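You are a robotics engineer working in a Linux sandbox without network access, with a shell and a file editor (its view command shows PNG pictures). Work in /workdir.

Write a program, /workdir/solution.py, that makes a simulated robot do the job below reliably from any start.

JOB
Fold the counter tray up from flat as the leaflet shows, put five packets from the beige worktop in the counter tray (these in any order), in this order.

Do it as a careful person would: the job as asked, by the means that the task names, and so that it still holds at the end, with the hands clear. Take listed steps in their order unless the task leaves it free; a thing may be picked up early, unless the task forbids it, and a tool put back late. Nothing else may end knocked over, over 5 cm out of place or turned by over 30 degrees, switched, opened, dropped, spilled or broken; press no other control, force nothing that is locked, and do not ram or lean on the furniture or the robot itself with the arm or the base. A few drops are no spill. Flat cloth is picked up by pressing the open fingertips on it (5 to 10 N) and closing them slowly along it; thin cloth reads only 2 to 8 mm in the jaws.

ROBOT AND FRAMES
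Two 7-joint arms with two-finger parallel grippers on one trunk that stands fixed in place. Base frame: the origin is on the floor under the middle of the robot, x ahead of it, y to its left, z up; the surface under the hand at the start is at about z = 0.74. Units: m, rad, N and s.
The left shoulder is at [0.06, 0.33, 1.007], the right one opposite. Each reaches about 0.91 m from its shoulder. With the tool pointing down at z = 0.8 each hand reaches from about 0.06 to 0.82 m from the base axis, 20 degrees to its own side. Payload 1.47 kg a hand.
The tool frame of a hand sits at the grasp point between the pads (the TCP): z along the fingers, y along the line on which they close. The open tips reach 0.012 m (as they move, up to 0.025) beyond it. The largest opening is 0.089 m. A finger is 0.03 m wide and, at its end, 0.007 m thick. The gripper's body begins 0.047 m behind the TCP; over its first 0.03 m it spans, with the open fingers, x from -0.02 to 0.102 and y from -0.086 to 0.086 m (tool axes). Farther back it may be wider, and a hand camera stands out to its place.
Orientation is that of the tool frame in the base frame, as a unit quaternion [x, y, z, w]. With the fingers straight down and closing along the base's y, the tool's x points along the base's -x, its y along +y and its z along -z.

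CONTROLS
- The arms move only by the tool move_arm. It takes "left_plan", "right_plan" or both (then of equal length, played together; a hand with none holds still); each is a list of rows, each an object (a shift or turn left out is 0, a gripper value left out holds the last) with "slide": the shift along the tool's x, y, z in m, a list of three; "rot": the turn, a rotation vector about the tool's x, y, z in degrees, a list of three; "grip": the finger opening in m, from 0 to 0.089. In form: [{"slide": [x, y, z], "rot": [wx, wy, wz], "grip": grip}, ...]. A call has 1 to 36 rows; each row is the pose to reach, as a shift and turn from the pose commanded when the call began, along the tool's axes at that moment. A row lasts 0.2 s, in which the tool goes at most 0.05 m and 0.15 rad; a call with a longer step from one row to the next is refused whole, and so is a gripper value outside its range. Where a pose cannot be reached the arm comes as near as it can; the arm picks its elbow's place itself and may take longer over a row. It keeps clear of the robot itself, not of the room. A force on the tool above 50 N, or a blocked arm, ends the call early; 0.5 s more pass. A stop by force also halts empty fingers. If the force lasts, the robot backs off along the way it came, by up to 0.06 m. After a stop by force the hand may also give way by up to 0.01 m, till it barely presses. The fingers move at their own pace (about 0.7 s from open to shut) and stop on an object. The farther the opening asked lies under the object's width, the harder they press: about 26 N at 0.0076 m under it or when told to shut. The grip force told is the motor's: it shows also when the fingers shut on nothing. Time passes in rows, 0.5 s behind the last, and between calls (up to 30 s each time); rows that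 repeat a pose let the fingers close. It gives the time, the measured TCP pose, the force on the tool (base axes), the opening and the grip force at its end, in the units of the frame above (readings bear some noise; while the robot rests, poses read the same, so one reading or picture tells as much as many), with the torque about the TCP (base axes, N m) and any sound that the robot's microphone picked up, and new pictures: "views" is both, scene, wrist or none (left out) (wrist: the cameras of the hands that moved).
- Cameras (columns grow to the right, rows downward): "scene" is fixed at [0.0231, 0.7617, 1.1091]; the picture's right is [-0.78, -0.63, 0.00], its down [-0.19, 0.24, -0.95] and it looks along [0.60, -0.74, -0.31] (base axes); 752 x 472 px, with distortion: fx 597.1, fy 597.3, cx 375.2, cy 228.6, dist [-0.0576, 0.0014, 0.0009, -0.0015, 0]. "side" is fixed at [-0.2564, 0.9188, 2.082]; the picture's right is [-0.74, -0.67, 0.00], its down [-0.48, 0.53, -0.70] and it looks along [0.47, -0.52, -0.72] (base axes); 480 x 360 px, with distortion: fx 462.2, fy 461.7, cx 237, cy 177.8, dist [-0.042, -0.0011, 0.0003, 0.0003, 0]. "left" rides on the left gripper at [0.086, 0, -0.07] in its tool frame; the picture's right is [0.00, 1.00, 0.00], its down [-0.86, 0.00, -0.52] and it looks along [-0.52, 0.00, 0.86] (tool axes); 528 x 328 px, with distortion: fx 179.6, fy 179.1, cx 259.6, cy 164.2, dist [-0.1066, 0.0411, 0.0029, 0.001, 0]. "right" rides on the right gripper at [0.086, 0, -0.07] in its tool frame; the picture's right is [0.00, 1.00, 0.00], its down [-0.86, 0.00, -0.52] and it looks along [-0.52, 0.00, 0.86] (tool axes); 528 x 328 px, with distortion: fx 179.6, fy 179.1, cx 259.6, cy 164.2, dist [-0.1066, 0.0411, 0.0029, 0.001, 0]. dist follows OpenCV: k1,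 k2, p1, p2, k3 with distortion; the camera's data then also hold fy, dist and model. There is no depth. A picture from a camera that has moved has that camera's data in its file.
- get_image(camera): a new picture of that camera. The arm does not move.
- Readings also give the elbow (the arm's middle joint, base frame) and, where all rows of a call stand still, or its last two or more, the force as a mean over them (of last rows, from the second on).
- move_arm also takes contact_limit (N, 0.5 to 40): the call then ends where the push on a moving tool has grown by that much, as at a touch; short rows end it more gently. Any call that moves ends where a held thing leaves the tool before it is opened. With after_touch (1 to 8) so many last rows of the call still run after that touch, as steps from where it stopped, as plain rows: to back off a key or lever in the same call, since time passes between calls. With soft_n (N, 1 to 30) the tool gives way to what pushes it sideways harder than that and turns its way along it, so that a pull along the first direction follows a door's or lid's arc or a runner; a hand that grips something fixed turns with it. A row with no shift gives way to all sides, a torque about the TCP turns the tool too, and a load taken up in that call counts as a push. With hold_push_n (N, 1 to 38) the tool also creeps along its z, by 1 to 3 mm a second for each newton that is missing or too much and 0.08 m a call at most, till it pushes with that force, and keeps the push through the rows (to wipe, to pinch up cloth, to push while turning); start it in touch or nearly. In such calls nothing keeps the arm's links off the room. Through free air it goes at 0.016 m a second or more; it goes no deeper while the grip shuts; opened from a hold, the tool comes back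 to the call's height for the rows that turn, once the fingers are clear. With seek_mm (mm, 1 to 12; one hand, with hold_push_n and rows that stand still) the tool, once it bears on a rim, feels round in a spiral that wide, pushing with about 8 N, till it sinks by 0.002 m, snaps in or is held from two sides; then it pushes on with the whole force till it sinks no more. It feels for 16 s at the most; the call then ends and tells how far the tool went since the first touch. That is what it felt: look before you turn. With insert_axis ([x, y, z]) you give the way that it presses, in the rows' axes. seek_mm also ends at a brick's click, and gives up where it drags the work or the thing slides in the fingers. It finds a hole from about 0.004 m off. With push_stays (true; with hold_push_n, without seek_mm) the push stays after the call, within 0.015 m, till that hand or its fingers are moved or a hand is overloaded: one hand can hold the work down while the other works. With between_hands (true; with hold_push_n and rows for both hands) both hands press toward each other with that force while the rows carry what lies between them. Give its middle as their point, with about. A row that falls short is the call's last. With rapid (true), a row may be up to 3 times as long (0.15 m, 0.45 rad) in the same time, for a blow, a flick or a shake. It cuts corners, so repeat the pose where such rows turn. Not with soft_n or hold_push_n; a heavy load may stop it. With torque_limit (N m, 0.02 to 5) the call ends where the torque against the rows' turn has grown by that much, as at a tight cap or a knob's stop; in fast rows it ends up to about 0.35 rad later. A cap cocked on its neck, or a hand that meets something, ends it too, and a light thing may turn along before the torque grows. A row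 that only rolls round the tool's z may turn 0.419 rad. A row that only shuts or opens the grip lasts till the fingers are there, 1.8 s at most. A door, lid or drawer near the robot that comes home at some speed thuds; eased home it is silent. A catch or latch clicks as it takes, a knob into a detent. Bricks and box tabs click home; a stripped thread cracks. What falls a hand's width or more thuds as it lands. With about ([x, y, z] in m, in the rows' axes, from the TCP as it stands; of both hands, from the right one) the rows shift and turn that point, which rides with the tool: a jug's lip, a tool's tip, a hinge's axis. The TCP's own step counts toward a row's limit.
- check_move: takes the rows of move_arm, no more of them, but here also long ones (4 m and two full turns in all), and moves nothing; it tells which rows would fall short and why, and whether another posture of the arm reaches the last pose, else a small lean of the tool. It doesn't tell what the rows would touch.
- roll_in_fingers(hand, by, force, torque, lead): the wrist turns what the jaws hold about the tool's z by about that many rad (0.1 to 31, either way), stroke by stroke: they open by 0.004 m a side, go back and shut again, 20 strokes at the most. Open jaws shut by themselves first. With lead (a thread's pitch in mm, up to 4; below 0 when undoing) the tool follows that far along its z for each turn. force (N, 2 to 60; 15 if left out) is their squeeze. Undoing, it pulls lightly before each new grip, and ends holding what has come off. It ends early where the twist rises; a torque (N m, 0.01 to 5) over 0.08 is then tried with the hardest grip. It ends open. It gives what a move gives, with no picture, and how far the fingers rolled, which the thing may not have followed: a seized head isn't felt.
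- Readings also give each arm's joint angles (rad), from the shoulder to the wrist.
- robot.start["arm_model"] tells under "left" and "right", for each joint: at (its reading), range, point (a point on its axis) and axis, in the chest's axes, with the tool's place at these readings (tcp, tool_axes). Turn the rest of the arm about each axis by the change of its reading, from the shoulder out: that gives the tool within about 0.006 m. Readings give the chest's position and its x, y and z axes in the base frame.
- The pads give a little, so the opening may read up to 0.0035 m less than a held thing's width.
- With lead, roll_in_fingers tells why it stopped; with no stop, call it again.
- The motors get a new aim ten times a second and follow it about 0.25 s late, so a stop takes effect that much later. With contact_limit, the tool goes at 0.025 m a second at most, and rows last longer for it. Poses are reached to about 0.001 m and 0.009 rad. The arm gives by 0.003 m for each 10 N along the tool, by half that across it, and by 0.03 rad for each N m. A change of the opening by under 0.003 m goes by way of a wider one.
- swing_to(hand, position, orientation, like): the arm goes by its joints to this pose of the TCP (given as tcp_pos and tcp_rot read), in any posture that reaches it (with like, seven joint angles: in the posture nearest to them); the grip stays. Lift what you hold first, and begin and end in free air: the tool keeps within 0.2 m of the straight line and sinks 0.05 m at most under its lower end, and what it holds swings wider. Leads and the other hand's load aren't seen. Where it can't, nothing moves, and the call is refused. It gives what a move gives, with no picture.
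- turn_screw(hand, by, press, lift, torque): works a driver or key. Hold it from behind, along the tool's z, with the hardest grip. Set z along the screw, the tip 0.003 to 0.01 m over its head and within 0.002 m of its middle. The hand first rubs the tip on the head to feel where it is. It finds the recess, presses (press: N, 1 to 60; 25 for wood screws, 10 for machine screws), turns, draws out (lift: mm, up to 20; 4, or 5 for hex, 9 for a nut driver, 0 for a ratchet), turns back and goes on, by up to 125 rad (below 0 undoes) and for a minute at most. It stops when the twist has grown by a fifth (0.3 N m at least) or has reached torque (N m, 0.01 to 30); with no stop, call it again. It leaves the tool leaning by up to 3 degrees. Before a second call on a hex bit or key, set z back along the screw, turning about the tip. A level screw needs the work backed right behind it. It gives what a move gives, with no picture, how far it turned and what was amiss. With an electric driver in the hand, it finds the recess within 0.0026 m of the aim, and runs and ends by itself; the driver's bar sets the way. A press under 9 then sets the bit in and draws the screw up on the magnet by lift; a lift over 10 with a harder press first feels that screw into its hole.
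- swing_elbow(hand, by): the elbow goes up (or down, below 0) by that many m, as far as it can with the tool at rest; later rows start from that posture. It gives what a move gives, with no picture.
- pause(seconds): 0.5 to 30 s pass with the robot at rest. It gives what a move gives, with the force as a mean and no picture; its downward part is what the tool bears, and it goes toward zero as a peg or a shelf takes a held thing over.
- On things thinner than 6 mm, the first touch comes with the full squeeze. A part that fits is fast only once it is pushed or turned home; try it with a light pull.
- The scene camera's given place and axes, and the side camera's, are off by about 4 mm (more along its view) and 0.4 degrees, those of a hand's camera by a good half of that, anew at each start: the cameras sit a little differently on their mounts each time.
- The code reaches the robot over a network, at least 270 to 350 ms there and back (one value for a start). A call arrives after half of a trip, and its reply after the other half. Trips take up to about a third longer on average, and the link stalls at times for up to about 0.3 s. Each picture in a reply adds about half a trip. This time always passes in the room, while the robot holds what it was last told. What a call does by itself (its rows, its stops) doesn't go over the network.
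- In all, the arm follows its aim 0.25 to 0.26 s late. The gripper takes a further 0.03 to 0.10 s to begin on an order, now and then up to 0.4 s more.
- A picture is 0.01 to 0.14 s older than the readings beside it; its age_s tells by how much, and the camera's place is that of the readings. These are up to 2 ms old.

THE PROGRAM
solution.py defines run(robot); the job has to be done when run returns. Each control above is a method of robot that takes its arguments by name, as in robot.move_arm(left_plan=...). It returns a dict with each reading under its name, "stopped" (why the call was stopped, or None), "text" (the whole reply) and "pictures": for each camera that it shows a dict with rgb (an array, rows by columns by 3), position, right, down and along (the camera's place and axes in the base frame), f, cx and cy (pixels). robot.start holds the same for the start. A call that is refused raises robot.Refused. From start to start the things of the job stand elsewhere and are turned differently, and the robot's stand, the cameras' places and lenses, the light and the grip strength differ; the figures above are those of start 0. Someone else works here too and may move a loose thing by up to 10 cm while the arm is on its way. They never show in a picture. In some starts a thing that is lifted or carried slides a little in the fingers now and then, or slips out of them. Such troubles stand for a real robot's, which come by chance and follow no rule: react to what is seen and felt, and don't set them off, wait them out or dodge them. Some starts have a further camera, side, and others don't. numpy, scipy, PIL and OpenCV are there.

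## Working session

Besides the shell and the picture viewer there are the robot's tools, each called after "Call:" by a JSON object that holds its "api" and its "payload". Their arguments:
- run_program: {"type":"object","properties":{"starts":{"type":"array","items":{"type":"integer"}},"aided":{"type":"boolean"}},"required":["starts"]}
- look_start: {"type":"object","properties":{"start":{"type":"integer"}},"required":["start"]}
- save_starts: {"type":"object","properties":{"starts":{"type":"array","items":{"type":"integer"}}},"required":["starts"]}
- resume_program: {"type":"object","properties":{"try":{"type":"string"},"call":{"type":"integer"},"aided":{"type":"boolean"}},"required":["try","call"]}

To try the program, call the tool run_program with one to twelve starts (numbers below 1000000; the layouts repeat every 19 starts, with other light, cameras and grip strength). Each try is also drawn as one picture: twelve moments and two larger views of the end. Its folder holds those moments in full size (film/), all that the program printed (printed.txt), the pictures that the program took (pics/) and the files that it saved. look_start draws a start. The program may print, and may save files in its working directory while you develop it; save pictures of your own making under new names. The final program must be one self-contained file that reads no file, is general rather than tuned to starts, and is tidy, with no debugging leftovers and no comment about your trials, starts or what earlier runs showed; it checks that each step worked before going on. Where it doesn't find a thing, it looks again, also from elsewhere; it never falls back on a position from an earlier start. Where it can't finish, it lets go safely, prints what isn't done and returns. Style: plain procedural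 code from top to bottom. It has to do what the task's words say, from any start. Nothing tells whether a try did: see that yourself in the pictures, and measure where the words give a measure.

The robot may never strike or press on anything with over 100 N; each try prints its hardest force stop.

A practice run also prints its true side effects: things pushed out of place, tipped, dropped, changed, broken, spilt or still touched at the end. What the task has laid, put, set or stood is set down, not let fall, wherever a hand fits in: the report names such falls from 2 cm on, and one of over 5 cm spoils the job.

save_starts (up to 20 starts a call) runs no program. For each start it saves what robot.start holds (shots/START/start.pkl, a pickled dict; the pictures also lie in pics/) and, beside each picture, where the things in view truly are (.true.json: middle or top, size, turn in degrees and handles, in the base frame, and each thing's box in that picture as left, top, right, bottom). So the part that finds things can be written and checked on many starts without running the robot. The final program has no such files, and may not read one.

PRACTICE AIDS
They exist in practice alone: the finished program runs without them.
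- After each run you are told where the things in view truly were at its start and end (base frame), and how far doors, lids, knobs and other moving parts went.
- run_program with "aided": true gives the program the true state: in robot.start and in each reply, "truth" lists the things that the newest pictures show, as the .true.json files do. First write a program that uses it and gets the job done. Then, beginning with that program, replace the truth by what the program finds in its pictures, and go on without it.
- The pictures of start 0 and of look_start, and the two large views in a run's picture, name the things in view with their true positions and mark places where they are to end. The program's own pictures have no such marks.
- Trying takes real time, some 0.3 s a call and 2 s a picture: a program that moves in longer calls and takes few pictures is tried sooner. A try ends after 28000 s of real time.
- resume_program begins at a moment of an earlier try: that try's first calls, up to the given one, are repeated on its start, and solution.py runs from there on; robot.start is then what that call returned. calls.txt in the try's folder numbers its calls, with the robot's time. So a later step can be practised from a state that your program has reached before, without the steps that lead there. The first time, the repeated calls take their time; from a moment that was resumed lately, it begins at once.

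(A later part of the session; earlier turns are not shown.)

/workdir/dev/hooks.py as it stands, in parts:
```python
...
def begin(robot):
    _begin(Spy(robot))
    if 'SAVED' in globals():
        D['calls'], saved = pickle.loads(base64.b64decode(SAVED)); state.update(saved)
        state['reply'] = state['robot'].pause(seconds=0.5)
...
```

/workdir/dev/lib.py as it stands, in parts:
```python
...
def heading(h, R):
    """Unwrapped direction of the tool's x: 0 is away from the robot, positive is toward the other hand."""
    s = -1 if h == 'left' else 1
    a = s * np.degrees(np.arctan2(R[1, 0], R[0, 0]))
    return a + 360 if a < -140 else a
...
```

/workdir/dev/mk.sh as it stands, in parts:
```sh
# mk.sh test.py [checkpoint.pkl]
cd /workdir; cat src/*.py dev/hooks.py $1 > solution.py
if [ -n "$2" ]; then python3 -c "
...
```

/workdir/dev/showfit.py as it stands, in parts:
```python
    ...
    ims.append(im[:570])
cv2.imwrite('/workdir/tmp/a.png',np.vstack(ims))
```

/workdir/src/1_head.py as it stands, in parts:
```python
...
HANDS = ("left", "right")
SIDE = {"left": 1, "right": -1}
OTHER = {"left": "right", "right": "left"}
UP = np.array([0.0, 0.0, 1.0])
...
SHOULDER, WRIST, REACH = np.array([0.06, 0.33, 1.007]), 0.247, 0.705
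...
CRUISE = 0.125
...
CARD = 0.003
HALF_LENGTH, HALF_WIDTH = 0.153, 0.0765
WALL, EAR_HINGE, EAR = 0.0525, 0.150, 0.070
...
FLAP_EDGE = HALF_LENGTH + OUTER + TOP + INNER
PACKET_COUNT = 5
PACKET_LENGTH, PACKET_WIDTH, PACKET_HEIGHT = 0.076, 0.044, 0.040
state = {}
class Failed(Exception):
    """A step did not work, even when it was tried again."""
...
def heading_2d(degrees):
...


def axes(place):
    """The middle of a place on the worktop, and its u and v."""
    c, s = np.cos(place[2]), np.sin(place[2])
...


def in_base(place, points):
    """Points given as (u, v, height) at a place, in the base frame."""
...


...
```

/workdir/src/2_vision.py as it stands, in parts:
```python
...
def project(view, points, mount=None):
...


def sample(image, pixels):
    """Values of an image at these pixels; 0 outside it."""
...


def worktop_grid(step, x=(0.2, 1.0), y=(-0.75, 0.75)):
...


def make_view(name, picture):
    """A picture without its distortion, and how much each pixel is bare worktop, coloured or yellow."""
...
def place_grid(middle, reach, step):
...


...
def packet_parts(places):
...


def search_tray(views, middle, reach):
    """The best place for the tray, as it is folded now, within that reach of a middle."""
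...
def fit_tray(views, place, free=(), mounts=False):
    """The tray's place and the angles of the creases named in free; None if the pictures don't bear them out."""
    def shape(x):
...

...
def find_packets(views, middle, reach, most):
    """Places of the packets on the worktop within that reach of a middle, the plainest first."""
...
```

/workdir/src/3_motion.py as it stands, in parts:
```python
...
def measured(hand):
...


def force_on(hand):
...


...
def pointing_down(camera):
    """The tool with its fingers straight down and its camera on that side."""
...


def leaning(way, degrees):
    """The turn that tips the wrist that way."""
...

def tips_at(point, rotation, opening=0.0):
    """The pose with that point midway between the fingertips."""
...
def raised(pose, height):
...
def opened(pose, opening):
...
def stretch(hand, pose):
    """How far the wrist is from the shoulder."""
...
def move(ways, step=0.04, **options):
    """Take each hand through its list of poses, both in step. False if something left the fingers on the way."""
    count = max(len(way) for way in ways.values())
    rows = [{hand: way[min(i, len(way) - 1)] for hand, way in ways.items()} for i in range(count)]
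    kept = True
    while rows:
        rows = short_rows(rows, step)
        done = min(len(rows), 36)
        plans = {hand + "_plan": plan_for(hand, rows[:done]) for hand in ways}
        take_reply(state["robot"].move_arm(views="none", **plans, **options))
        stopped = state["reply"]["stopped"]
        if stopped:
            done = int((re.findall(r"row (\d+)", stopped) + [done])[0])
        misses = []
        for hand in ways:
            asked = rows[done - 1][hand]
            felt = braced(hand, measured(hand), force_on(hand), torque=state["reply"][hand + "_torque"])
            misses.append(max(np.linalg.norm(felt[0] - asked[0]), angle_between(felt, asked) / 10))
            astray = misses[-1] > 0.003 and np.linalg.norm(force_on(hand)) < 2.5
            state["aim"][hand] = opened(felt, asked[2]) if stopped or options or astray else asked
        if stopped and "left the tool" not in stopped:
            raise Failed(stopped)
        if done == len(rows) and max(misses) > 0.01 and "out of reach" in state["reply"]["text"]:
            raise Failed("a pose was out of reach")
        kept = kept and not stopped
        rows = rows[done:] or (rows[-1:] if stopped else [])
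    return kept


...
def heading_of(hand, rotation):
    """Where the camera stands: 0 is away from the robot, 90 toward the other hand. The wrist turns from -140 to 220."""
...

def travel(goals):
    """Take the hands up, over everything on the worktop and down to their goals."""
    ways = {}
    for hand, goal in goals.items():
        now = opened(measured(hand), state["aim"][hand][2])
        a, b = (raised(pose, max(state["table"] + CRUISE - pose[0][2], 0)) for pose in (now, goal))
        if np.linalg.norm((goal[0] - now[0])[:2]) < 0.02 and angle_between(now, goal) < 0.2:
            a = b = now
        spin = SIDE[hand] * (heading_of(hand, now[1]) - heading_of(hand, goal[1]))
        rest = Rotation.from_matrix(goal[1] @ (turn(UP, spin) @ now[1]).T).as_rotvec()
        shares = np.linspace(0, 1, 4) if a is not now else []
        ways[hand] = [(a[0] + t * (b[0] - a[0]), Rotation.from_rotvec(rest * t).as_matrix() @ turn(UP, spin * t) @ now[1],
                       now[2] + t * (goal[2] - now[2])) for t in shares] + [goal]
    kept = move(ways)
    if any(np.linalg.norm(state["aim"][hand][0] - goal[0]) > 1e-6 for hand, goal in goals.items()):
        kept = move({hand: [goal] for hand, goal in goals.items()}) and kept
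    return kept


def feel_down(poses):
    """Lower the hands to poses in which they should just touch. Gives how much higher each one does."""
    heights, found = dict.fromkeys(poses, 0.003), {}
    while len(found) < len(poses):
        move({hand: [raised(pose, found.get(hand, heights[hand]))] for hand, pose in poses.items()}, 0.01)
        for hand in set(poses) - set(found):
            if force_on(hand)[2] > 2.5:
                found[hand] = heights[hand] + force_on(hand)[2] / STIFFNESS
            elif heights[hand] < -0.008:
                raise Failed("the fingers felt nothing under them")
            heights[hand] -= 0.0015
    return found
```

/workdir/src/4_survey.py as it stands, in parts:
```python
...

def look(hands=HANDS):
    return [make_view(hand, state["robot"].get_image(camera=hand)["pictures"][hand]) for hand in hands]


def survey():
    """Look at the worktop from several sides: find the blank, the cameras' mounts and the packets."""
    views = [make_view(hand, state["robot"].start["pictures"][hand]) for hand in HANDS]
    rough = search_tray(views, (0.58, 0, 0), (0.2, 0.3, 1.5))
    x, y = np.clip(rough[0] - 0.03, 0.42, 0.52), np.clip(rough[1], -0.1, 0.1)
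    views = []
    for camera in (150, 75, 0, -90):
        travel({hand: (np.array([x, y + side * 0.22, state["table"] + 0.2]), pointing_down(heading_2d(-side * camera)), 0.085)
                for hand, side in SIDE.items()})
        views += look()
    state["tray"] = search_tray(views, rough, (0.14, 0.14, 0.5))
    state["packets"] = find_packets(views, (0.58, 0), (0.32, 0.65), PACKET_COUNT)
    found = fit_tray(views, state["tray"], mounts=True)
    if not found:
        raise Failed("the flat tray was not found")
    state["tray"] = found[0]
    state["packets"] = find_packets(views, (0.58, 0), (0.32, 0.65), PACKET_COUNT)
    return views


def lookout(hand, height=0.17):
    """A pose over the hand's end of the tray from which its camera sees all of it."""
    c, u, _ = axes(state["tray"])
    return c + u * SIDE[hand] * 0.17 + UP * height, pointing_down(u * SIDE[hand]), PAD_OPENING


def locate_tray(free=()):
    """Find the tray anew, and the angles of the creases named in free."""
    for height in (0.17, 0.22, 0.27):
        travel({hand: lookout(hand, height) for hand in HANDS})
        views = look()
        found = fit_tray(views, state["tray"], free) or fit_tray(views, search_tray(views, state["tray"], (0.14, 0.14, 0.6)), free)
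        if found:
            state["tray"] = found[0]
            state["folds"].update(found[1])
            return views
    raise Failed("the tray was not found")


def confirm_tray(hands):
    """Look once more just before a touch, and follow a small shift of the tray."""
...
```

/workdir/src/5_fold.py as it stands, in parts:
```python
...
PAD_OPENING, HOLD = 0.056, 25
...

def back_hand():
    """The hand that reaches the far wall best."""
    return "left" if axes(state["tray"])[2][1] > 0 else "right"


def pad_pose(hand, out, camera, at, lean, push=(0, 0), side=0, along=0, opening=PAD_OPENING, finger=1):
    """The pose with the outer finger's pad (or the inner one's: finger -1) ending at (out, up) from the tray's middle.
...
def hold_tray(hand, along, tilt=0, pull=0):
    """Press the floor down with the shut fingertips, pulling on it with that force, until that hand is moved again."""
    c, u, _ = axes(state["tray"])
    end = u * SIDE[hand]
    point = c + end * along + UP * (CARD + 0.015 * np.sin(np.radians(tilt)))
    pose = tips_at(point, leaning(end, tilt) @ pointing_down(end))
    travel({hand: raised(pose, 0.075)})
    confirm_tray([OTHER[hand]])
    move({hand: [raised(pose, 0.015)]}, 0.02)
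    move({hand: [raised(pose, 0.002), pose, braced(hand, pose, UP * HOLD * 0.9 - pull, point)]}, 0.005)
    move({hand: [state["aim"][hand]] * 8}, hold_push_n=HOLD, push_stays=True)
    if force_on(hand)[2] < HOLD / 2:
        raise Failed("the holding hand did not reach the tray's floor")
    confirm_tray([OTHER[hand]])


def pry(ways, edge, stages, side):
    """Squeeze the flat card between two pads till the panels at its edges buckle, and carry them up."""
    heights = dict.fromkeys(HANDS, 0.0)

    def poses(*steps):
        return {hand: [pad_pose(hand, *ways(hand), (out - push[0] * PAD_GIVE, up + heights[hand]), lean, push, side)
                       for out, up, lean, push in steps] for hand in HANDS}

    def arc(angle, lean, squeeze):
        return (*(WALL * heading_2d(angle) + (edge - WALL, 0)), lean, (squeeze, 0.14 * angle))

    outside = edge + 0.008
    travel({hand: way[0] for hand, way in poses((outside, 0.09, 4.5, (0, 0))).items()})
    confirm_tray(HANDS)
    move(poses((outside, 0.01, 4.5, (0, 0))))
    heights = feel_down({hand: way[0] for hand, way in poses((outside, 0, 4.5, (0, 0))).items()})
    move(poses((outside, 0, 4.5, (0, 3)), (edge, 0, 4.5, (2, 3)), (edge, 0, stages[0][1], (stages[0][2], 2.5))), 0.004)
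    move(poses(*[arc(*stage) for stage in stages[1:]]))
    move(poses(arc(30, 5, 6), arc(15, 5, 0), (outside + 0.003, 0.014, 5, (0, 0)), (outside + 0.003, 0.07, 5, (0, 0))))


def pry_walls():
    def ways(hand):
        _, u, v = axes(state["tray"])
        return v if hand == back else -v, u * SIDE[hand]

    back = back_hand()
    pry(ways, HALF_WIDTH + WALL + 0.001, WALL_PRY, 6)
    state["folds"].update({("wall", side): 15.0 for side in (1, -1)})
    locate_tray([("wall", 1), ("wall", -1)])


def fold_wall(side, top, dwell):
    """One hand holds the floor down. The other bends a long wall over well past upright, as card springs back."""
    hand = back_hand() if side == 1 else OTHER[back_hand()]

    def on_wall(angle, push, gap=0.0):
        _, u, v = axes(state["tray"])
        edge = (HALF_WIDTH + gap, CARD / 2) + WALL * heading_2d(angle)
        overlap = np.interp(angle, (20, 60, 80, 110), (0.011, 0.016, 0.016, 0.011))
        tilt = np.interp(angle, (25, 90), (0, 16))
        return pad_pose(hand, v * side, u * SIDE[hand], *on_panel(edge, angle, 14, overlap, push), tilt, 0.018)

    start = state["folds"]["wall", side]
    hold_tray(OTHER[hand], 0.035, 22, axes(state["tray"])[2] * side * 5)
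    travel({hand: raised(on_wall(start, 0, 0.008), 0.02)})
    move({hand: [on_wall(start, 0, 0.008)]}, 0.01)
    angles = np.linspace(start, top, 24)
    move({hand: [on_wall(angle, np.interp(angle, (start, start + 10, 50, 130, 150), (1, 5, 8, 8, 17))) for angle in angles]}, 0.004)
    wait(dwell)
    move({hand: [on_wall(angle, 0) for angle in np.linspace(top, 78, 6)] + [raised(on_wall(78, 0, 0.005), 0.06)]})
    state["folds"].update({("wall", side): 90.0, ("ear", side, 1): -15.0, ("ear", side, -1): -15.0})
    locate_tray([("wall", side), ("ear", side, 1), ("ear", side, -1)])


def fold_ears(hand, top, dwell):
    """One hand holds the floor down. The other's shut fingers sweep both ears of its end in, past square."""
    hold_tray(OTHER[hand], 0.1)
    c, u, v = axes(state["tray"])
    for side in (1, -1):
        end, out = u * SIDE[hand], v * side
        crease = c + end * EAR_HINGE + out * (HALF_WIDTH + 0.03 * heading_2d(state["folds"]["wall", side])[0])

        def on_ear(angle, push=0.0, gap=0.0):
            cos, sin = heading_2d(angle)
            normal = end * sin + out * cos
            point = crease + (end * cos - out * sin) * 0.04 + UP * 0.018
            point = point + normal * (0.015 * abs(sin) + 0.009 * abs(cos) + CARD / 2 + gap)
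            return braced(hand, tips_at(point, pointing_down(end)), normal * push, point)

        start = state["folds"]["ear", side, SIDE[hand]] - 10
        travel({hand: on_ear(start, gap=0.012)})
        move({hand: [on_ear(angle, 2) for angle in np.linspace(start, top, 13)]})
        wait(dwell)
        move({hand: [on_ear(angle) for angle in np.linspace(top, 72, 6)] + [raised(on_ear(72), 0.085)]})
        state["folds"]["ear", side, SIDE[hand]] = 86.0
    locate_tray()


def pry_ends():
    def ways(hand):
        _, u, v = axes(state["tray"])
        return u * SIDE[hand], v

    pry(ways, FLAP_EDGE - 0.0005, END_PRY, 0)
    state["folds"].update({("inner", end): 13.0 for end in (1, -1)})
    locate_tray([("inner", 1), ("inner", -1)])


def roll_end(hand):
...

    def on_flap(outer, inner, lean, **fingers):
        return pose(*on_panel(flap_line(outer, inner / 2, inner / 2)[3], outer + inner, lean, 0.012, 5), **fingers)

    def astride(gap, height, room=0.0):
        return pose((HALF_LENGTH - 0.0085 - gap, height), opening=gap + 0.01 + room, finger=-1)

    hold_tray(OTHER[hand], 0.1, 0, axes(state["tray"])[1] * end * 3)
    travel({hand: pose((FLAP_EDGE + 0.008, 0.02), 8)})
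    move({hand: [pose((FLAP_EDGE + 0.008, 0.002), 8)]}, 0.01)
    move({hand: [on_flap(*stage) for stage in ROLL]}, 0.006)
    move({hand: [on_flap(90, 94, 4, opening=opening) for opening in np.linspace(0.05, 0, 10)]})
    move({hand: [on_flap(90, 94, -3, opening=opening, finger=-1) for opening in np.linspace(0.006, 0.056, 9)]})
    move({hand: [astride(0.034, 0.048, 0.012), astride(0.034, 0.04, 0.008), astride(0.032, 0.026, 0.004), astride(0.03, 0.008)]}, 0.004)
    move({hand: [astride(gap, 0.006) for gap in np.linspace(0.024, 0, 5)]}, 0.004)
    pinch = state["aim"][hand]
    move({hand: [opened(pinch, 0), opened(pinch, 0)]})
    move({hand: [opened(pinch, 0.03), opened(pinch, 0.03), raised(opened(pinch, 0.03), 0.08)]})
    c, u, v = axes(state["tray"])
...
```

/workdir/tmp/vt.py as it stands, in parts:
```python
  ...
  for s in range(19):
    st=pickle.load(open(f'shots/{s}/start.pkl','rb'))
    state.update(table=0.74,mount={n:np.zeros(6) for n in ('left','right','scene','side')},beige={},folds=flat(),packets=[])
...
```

```bash
cd /workdir; python3 - <<'E'
p='/workdir/src/3_motion.py'; s=open(p).read()
s=s.replace('''            state["aim"][hand] = opened(felt, asked[2]) if stopped or options or astray else asked
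        if stopped and "left the tool" not in stopped:
''','''            state["aim"][hand] = opened(felt, asked[2]) if stopped or astray or "hold_push_n" in options else asked
        if stopped and "as much as was asked" in stopped:
            return False
        if stopped and "left the tool" not in stopped:
''')
s=s.replace('''    """Take each hand through its list of poses, both in step. False if something left the fingers on the way."""''','''    """Take each hand through its list of poses, both in step. False if a touch or the loss of a load broke in."""''')
s=s.replace("def travel(goals):","def travel(goals, height=CRUISE):").replace('state["table"] + CRUISE - pose[0][2]','state["table"] + height - pose[0][2]')
s=s.replace('''def feel_down(poses):''','''def lower(goals):
    """Take the hands down slowly to goals where they should meet nothing."""
    if not move({hand: [goal] for hand, goal in goals.items()}, 0.01, contact_limit=6):
        raise Failed("something was in the hand's way")


def feel_down(poses):''')
open(p,'w').write(s)

p='/workdir/src/4_survey.py'; s=open(p).read()
a=s.index("def survey"); b=s.index("def lookout")
s=s[:a]+'''def look_around(cameras):
    """Pictures of the worktop from over both its halves, with the cameras turned to these headings."""
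    x, y = np.clip(state["tray"][0] - 0.03, 0.42, 0.52), np.clip(state["tray"][1], -0.1, 0.1)
    views = []
    for camera in cameras:
        travel({hand: (np.array([x, y + side * 0.23, state["table"] + 0.2]), pointing_down(heading_2d(-side * camera)), PAD_OPENING)
                for hand, side in SIDE.items()})
        views += look()
    return views


def map_worktop(views):
    """Note how far each spot of the worktop is from its edge, and from what stands at its back."""
    grid = worktop_grid(MAP_STEP)
    bare = np.max([sample(view["table"], project(view, grid)) for view in views], axis=0) > 0.5
    labels = ndimage.label(ndimage.binary_opening(bare, iterations=2))[0]
    covered = in_boxes(state["tray"], grid, BLANK, 0.01)
    bare = np.isin(labels, labels[ndimage.binary_dilation(covered, iterations=2)]) & (labels > 0)
    top = np.zeros(bare.shape, np.uint8)
    cv2.fillConvexPoly(top, cv2.convexHull(np.argwhere(bare)[:, ::-1].astype(np.int32)), 1)
    for packet in state["packets"]:
        covered |= in_boxes(packet, grid, [(PACKET_LENGTH / 2, PACKET_WIDTH / 2)], 0.025)
    free = ndimage.binary_fill_holes(ndimage.binary_closing(bare | covered)) & (top > 0)
    state["to_edge"] = ndimage.distance_transform_edt(top) * MAP_STEP
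    state["to_back"] = ndimage.distance_transform_edt(free | (grid[..., 0] < state["tray"][0] + 0.05)) * MAP_STEP


def room(name, points):
    cells = (points[..., :2] - worktop_grid(MAP_STEP)[0, 0, :2]) / MAP_STEP
    return ndimage.map_coordinates(state[name], np.moveaxis(cells, -1, 0), order=1)


def survey():
    """Find the flat tray, the errors of the cameras' mounts, the packets and the free worktop."""
    first = [make_view(hand, state["robot"].start["pictures"][hand]) for hand in HANDS]
    state["tray"] = search_tray(first, (0.58, 0, 0), (0.2, 0.3, 1.5))
    views = look_around((150, 75, 0, -90))
    state["tray"] = search_tray(views, state["tray"], (0.14, 0.14, 0.5))
    state["packets"] = find_packets(views, *WORKTOP, PACKET_COUNT)
    found = fit_tray(views, state["tray"], mounts=True)
    if not found:
        raise Failed("the flat tray was not found")
    state["tray"] = found[0]
    state["packets"] = find_packets(views, *WORKTOP, PACKET_COUNT)
    map_worktop(views)


'''+s[b:]
s=s.replace('''def look(hands''','''MAP_STEP = 0.005
WORKTOP = (0.58, 0), (0.34, 0.68)
# Boxes round the tray's middle as half sizes (u, v): what the flat blank covers, and what the folding hands need.
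BLANK = (FLAP_EDGE + 0.004, HALF_WIDTH), (EAR_HINGE + EAR, HALF_WIDTH + WALL)
WORKSPACE = (0.325, 0.028), (0.275, 0.085), (0.24, 0.155), (0.05, 0.2)


def in_boxes(place, points, boxes, margin=0.0):
    c, u, v = axes(place)
    along, across = np.abs((points - c) @ u), np.abs((points - c) @ v)
    return np.any([(along < a + margin) & (across < b + margin) for a, b in boxes], axis=0)


def look(hands''')
s=s.replace('''    """Find the tray anew, and the angles of the creases named in free."""
''','''    """Find the tray anew, with the angles of its raised walls and of the creases named in free."""
    free = list(free) + [("wall", side) for side in (1, -1) if state["folds"]["wall", side] > 5]
''')
open(p,'w').write(s)

p='/workdir/src/5_fold.py'; s=open(p).read()
s=s.replace('''def back_hand():
    """The hand that reaches the far wall best."""
    return "left" if axes(state["tray"])[2][1] > 0 else "right"


''','')
s=s.replace('''        return v if hand == back else -v, u * SIDE[hand]

    back = back_hand()
''','''        return v if hand == state["back"] else -v, u * SIDE[hand]

''').replace('hand = back_hand() if side == 1 else OTHER[back_hand()]','hand = state["back"] if side == 1 else OTHER[state["back"]]')
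s=s.replace('locate_tray([("wall", 1), ("wall", -1)])','locate_tray()').replace('locate_tray([("wall", side), ("ear"','locate_tray([("ear"')
s=s.replace("    move(poses((outside, 0.01, 4.5, (0, 0))))\n","    lower({hand: way[0] for hand, way in poses((outside, 0.007, 4.5, (0, 0))).items()})\n")
s=s.replace("    move({hand: [raised(pose, 0.015)]}, 0.02)\n","    lower({hand: raised(pose, 0.008)})\n")
s=s.replace('''    travel({hand: raised(on_wall(start, 0, 0.008), 0.02)})
    move({hand: [on_wall(start, 0, 0.008)]}, 0.01)
''','''    travel({hand: raised(on_wall(start, 0, 0.008), 0.06)})
    lower({hand: raised(on_wall(start, 0, 0.008), 0.004)})
    move({hand: [on_wall(start, 0, 0.008)]}, 0.004)
''')
s=s.replace('''    move({hand: [on_wall(angle, np.interp(angle, (start, start + 10, 50, 130, 150), (1, 5, 8, 8, 17))) for angle in angles]}, 0.004)
''','''    move({hand: [on_wall(angle, np.interp(angle, (start, start + 10, 50, 130, top), (1, 5, 8, 8, 12))) for angle in angles]}, 0.004)
    for push in range(14, 30, 2):
        if np.linalg.norm(force_on(hand)) < bearing:
            move({hand: [on_wall(top, push)]})
''').replace("def fold_wall(side, top, dwell):","def fold_wall(side, top, dwell, bearing):")
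s=s.replace("        travel({hand: on_ear(start, gap=0.012)})\n","        travel({hand: raised(on_ear(start, gap=0.012), 0.06)})\n        lower({hand: on_ear(start, gap=0.012)})\n")
s=s.replace('''    travel({hand: pose((FLAP_EDGE + 0.008, 0.02), 8)})
    move({hand: [pose((FLAP_EDGE + 0.008, 0.002), 8)]}, 0.01)
''','''    travel({hand: pose((FLAP_EDGE + 0.008, 0.06), 8)})
    lower({hand: pose((FLAP_EDGE + 0.008, 0.006), 8)})
    move({hand: [pose((FLAP_EDGE + 0.008, 0.002), 8)]}, 0.004)
''')
s=s.replace('''    locate_tray([("inner", 1), ("inner", -1)])''','    locate_tray()')
open(p,'w').write(s)
E
cat > src/6_packets.py <<'E'

# ---------------------------------------------------------------- packets, and room to work

GRASP_HEIGHT, GRASP_OPENING, SQUEEZE, CARRY = 0.031, 0.068, 0.038, 0.105
# Where the packets go, as (u, v): crosswise and in a zigzag, which leaves room for the fingers beside each.
SLOTS = (0.096, 0.026), (-0.096, 0.026), (0.0, 0.026), (0.048, -0.026), (-0.048, -0.026)


def hand_for(place):
    return "left" if place[1] > 0 else "right"


def grasp_at(hand, place, heading=-45):
    """The pose that closes across a packet, with the camera nearest that heading. Far off, the wrist leans back."""
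    c, u, _ = axes(place)
    camera = min((u, -u), key=lambda way: abs(heading_of(hand, pointing_down(way)) - heading))
    home = (SHOULDER * (1, SIDE[hand], 1) - c) * (1, 1, 0)
    for lean in range(0, 36, 5):
        pose = c + UP * GRASP_HEIGHT, leaning(home, lean) @ pointing_down(camera), GRASP_OPENING
        if stretch(hand, raised(pose, CRUISE - GRASP_HEIGHT)) < REACH:
            break
    return pose


def is_far(place):
    return grasp_at(hand_for(place), place)[1][2, 2] > -0.99


def holding(hand):
    return 0.6 * PACKET_WIDTH < measured(hand)[2] < 1.3 * PACKET_WIDTH and state["reply"][hand + "_gripper_force"] > 3


def pick(hand, place):
    """Look at the packet from right above it, follow it if it has moved, and grip it. Gives where it lay."""
    for _ in range(4):
        travel({hand: raised(grasp_at(hand, place), CRUISE - GRASP_HEIGHT)})
        views = look([hand])
        found = find_packets(views, place[:2], (0.025, 0.025), 1) or find_packets(views, place[:2], (0.13, 0.13), 1)
        if not found:
            break
        shift, place = np.linalg.norm((found[0] - place)[:2]), found[0]
        if shift < 0.02:
            grasp = grasp_at(hand, place, heading_of(hand, measured(hand)[1]))
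            move({hand: [raised(grasp, CRUISE - GRASP_HEIGHT), raised(grasp, 0.05)]})
            lower({hand: grasp})
            move({hand: [opened(grasp, SQUEEZE)] * 2})
            if not holding(hand):
                raise Failed("the fingers closed on no packet")
            return place
    raise Failed("a packet was not where it had been seen")


def set_down(hand, goal):
    """Carry the held packet to the goal, lower it till it bears on something, and let go."""
    goal = opened(goal, SQUEEZE)
    travel({hand: raised(goal, CARRY - GRASP_HEIGHT)}, CARRY)
    if holding(hand):
        move({hand: [raised(goal, -0.005)]}, 0.005, contact_limit=3)
    if not holding(hand):
        raise Failed("a packet slipped out of the fingers")
    if measured(hand)[0][2] > goal[0][2] + 0.018:
        raise Failed("a packet met something on its way down")
    release = opened(measured(hand), measured(hand)[2] + 0.011)
    move({hand: [release] * 2})
    move({hand: [raised(release, CRUISE - GRASP_HEIGHT)]}, 0.02)


def in_the_way(packet, places):
    """Whether a packet lies where the blank slides through these places, or where the hands fold it at the last."""
    hull = packet_parts([packet])[0]
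    return in_boxes(places[-1], hull, WORKSPACE).any() or any(in_boxes(place, hull, BLANK, 0.008).any() for place in places)


def park(index, places):
    """Move a packet to the nearest free spot within easy reach that is out of the tray's way."""
    packet = state["packets"][index]
    hand = hand_for(packet)
    spots = place_grid(packet, (0.3, 0.3, 0), (0.015, 0.015, 1))
    good = (room("to_edge", spots) > 0.06) & (room("to_back", spots) > 0.08) & (spots[:, 1] * SIDE[hand] > 0.05)
    good &= np.hypot(spots[:, 0] - SHOULDER[0], np.abs(spots[:, 1]) - SHOULDER[1]) < REACH - 0.04
    for other in state["packets"][:index] + state["packets"][index + 1:]:
        good &= np.linalg.norm((spots - other)[:, :2], axis=1) > 0.095
    spots = sorted(spots[good], key=lambda spot: np.linalg.norm(spot - packet))
    nudges = [(0.015 * a, 0.015 * b, 0) for a in (1, -1) for b in (1, -1)]
    spot = next((spot for spot in spots if not any(in_the_way(spot + nudge, places) for nudge in nudges)), None)
    if spot is None:
        raise Failed("there was no free spot for a packet")
    packet = pick(hand, packet)
    grasp = state["aim"][hand]
    set_down(hand, (grasp[0] + np.r_[(spot - packet)[:2], 0], *grasp[1:]))
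    state["packets"][index] = np.r_[spot[:2], packet[2]]
    travel({hand: lookout(hand)})


def shortfall(places, back):
    """By how much each place misses what folding needs, with that hand at the far wall: at most 0 is good."""
    def at(*points):
        u, v = np.transpose(points)
        x, y, yaw = (places[:, k, None] for k in range(3))
        return np.stack([x - np.sin(yaw) * u + np.cos(yaw) * v, y + np.cos(yaw) * u + np.sin(yaw) * v], axis=-1)

    wrist = at((0.018 * SIDE[back], 0.168))[:, 0] - SHOULDER[:2] * (1, SIDE[back])
    borne = at((0, -0.145), *[(end * u, v) for end in (1, -1) for u, v in ((0.285, 0), (0.153, -0.09))])
    tall = at(*[(u, 0.129) for u in np.linspace(-0.22, 0.22, 7)], (0.26, 0.07), (-0.26, 0.07))
    return np.max([np.hypot(np.linalg.norm(wrist, axis=1), 0.1) - REACH,
                   0.005 - room("to_edge", borne).min(axis=1), 0.06 - room("to_back", tall).min(axis=1),
                   0.45 - places[:, 0], np.abs(places[:, 1]) - 0.15,
                   0.2 * (0.02 - places[:, 2] * SIDE[back]), 0.2 * (np.abs(places[:, 2]) - 0.45)], axis=0)


def working_place():
    """The nearest place where the tray can be folded, and the hand for its far wall there."""
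    for hand in HANDS:
        if shortfall(state["tray"][None], hand)[0] <= 0:
            return state["tray"], hand
    places = place_grid((0.55, 0, 0), (0.12, 0.15, 0.45), (0.005, 0.01, 0.025))
    effort = np.linalg.norm((places - state["tray"]) * (1, 1, 0.25), axis=1)
    cost = np.array([effort + 20 * np.maximum(shortfall(places, hand) + 0.015, 0) for hand in HANDS])
    hand, best = np.unravel_index(np.argmin(cost), cost.shape)
    return places[best], HANDS[hand]


def slide_tray(goal):
    """Press the floor lightly with both hands' fingertips and draw the tray to the goal."""
    def poses(place, height):
        c, u, _ = axes(place)
        return {hand: tips_at(c + u * side * 0.105 + UP * (CARD + height), pointing_down(u * side)) for hand, side in SIDE.items()}

    travel(poses(state["tray"], 0.09))
    confirm_tray(HANDS)
    lower(poses(state["tray"], 0.005))
    move({hand: [pose] * 8 for hand, pose in poses(state["tray"], 0).items()}, 0.005, hold_push_n=8)
    start, end = poses(state["tray"], 0), poses(goal, 0)
    ways = {hand: [(state["aim"][hand][0] + end[hand][0] - start[hand][0], end[hand][1], 0.0)] for hand in HANDS}
    move(ways, 0.006, hold_push_n=8)
    state["tray"] = goal
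    locate_tray()


def make_room():
    """Bring the tray to where both hands can fold it, with no packet in the way."""
    for _ in range(3):
        goal, state["back"] = working_place()
        places = np.linspace(state["tray"], goal, 8)
        for index, packet in enumerate(state["packets"]):
            if in_the_way(packet, places):
                park(index, places)
        locate_tray()
        if np.linalg.norm((goal - state["tray"]) * (1, 1, 0.25)) < 0.012:
            return
        slide_tray(goal)


def stow(index, slot):
    """Put a packet from the worktop in the tray."""
    hand = hand_for(state["packets"][index])
    pick(hand, state["packets"][index])
    place = np.r_[in_base(state["tray"], (*slot, 0))[:2], state["tray"][2] + np.pi / 2]
    set_down(hand, raised(grasp_at(hand, place, 0), CARD))
    state["packets"].pop(index)
    travel({hand: lookout(hand)})
E
cat > tmp/plan.py <<'E'
import sys,json,glob,pickle,time
src=''.join(open(f).read() for f in sorted(glob.glob('src/*.py')))
exec(src)
class R: pass
ims=[]
for s in range(19):
    r=R(); r.start=pickle.load(open(f'shots/{s}/start.pkl','rb')); begin(r)
    views=[make_view(n,r.start['pictures'][n]) for n in HANDS]
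    state['tray']=fit_tray(views,search_tray(views,(0.58,0,0),(0.2,0.3,1.5)))[0]
    state['packets']=find_packets(views,*WORKTOP,5); map_worktop(views)
    t0=time.time(); goal,back=working_place(); places=np.linspace(state['tray'],goal,8)
    way=[in_the_way(p,places) for p in state['packets']]
    print(s,np.round(state['tray']*(1000,1000,57.3)),'->',np.round((goal-state['tray'])*(1000,1000,57.3)),back,'short %.3f'%shortfall(goal[None],back)[0],'park',sum(way),'far',sum(is_far(p) for p in state['packets']),'%.1f s'%(time.time()-t0))
    g=worktop_grid(MAP_STEP); im=np.zeros(g.shape[:2]+(3,),np.uint8)
    im[state['to_edge']>0]=(60,60,60); im[(state['to_edge']>0)&(state['to_back']>0)]=(140,170,180)
    im[in_boxes(goal,g,WORKSPACE)]=(120,200,120); im[in_boxes(state['tray'],g,BLANK)]//=2; 
    for p,w in zip(state['packets'],way): im[in_boxes(p,g,[(.038,.022)])]=(0,0,255) if w else (0,220,255)
    im=np.ascontiguousarray(im[::-1,::-1]); cv2.putText(im,str(s),(3,14),0,.5,(255,255,255)); ims.append(im)
ims.append(ims[0]*0)
cv2.imwrite('tmp/a.png',np.vstack([np.hstack(ims[i:i+5]) for i in range(0,20,5)]))
E
python3 tmp/plan.py
```

```text
0 [539.  65. -15.] -> [-24. -15.  -3.] right short -0.015 park 2 far 0 0.2 s
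1 [636.  83. -38.] -> [ -66. -163.   18.] right short -0.013 park 2 far 0 0.2 s
2 [560. -10.   5.] -> [-30.  30.   7.] left short -0.016 park 1 far 0 0.2 s
3 [591.  40. -22.] -> [-66.   0.   1.] right short -0.015 park 2 far 0 0.1 s
4 [578. -24. -22.] -> [-33.   4.   2.] right short -0.017 park 2 far 0 0.1 s
5 [537. -98.   5.] -> [ -2.  -2. -10.] right short -0.016 park 2 far 0 0.1 s
6 [537. 137.  11.] -> [-22.  -7.  -1.] left short -0.018 park 1 far 0 0.1 s
7 [527.  41. -16.] -> [-37.  -1.   8.] right short -0.016 park 1 far 0 0.1 s
8 [484.  -3.  16.] -> [-19. -37.  -4.] left short -0.015 park 1 far 0 0.1 s
9 [515. 159. -13.] -> [-35. -39.  -9.] right short -0.015 park 0 far 0 0.1 s
10 [508. -16.  13.] -> [0. 0. 0.] left short -0.021 park 0 far 0 0.0 s
11 [550. -15.  -2.] -> [-25. -15.  -5.] right short -0.016 park 1 far 0 0.1 s
12 [613.   1.  -5.] -> [-73. -31.  -9.] right short -0.015 park 2 far 0 0.2 s
13 [581.   9.  -1.] -> [-51.  31.   8.] left short -0.015 park 2 far 0 0.2 s
14 [482. 108.   1.] -> [3. 2. 5.] left short -0.016 park 3 far 0 0.2 s
15 [564. -57. -18.] -> [0. 0. 0.] right short -0.009 park 1 far 0 0.0 s
16 [571.  -4. -21.] -> [-46.  24.   3.] right short -0.015 park 2 far 0 0.2 s
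17 [ 520. -101.    7.] -> [-35.  31.   5.] left short -0.016 park 2 far 0 0.2 s
18 [640.  66.   9.] -> [-75.  24.   8.] left short -0.015 park 2 far 2 0.1 s
```

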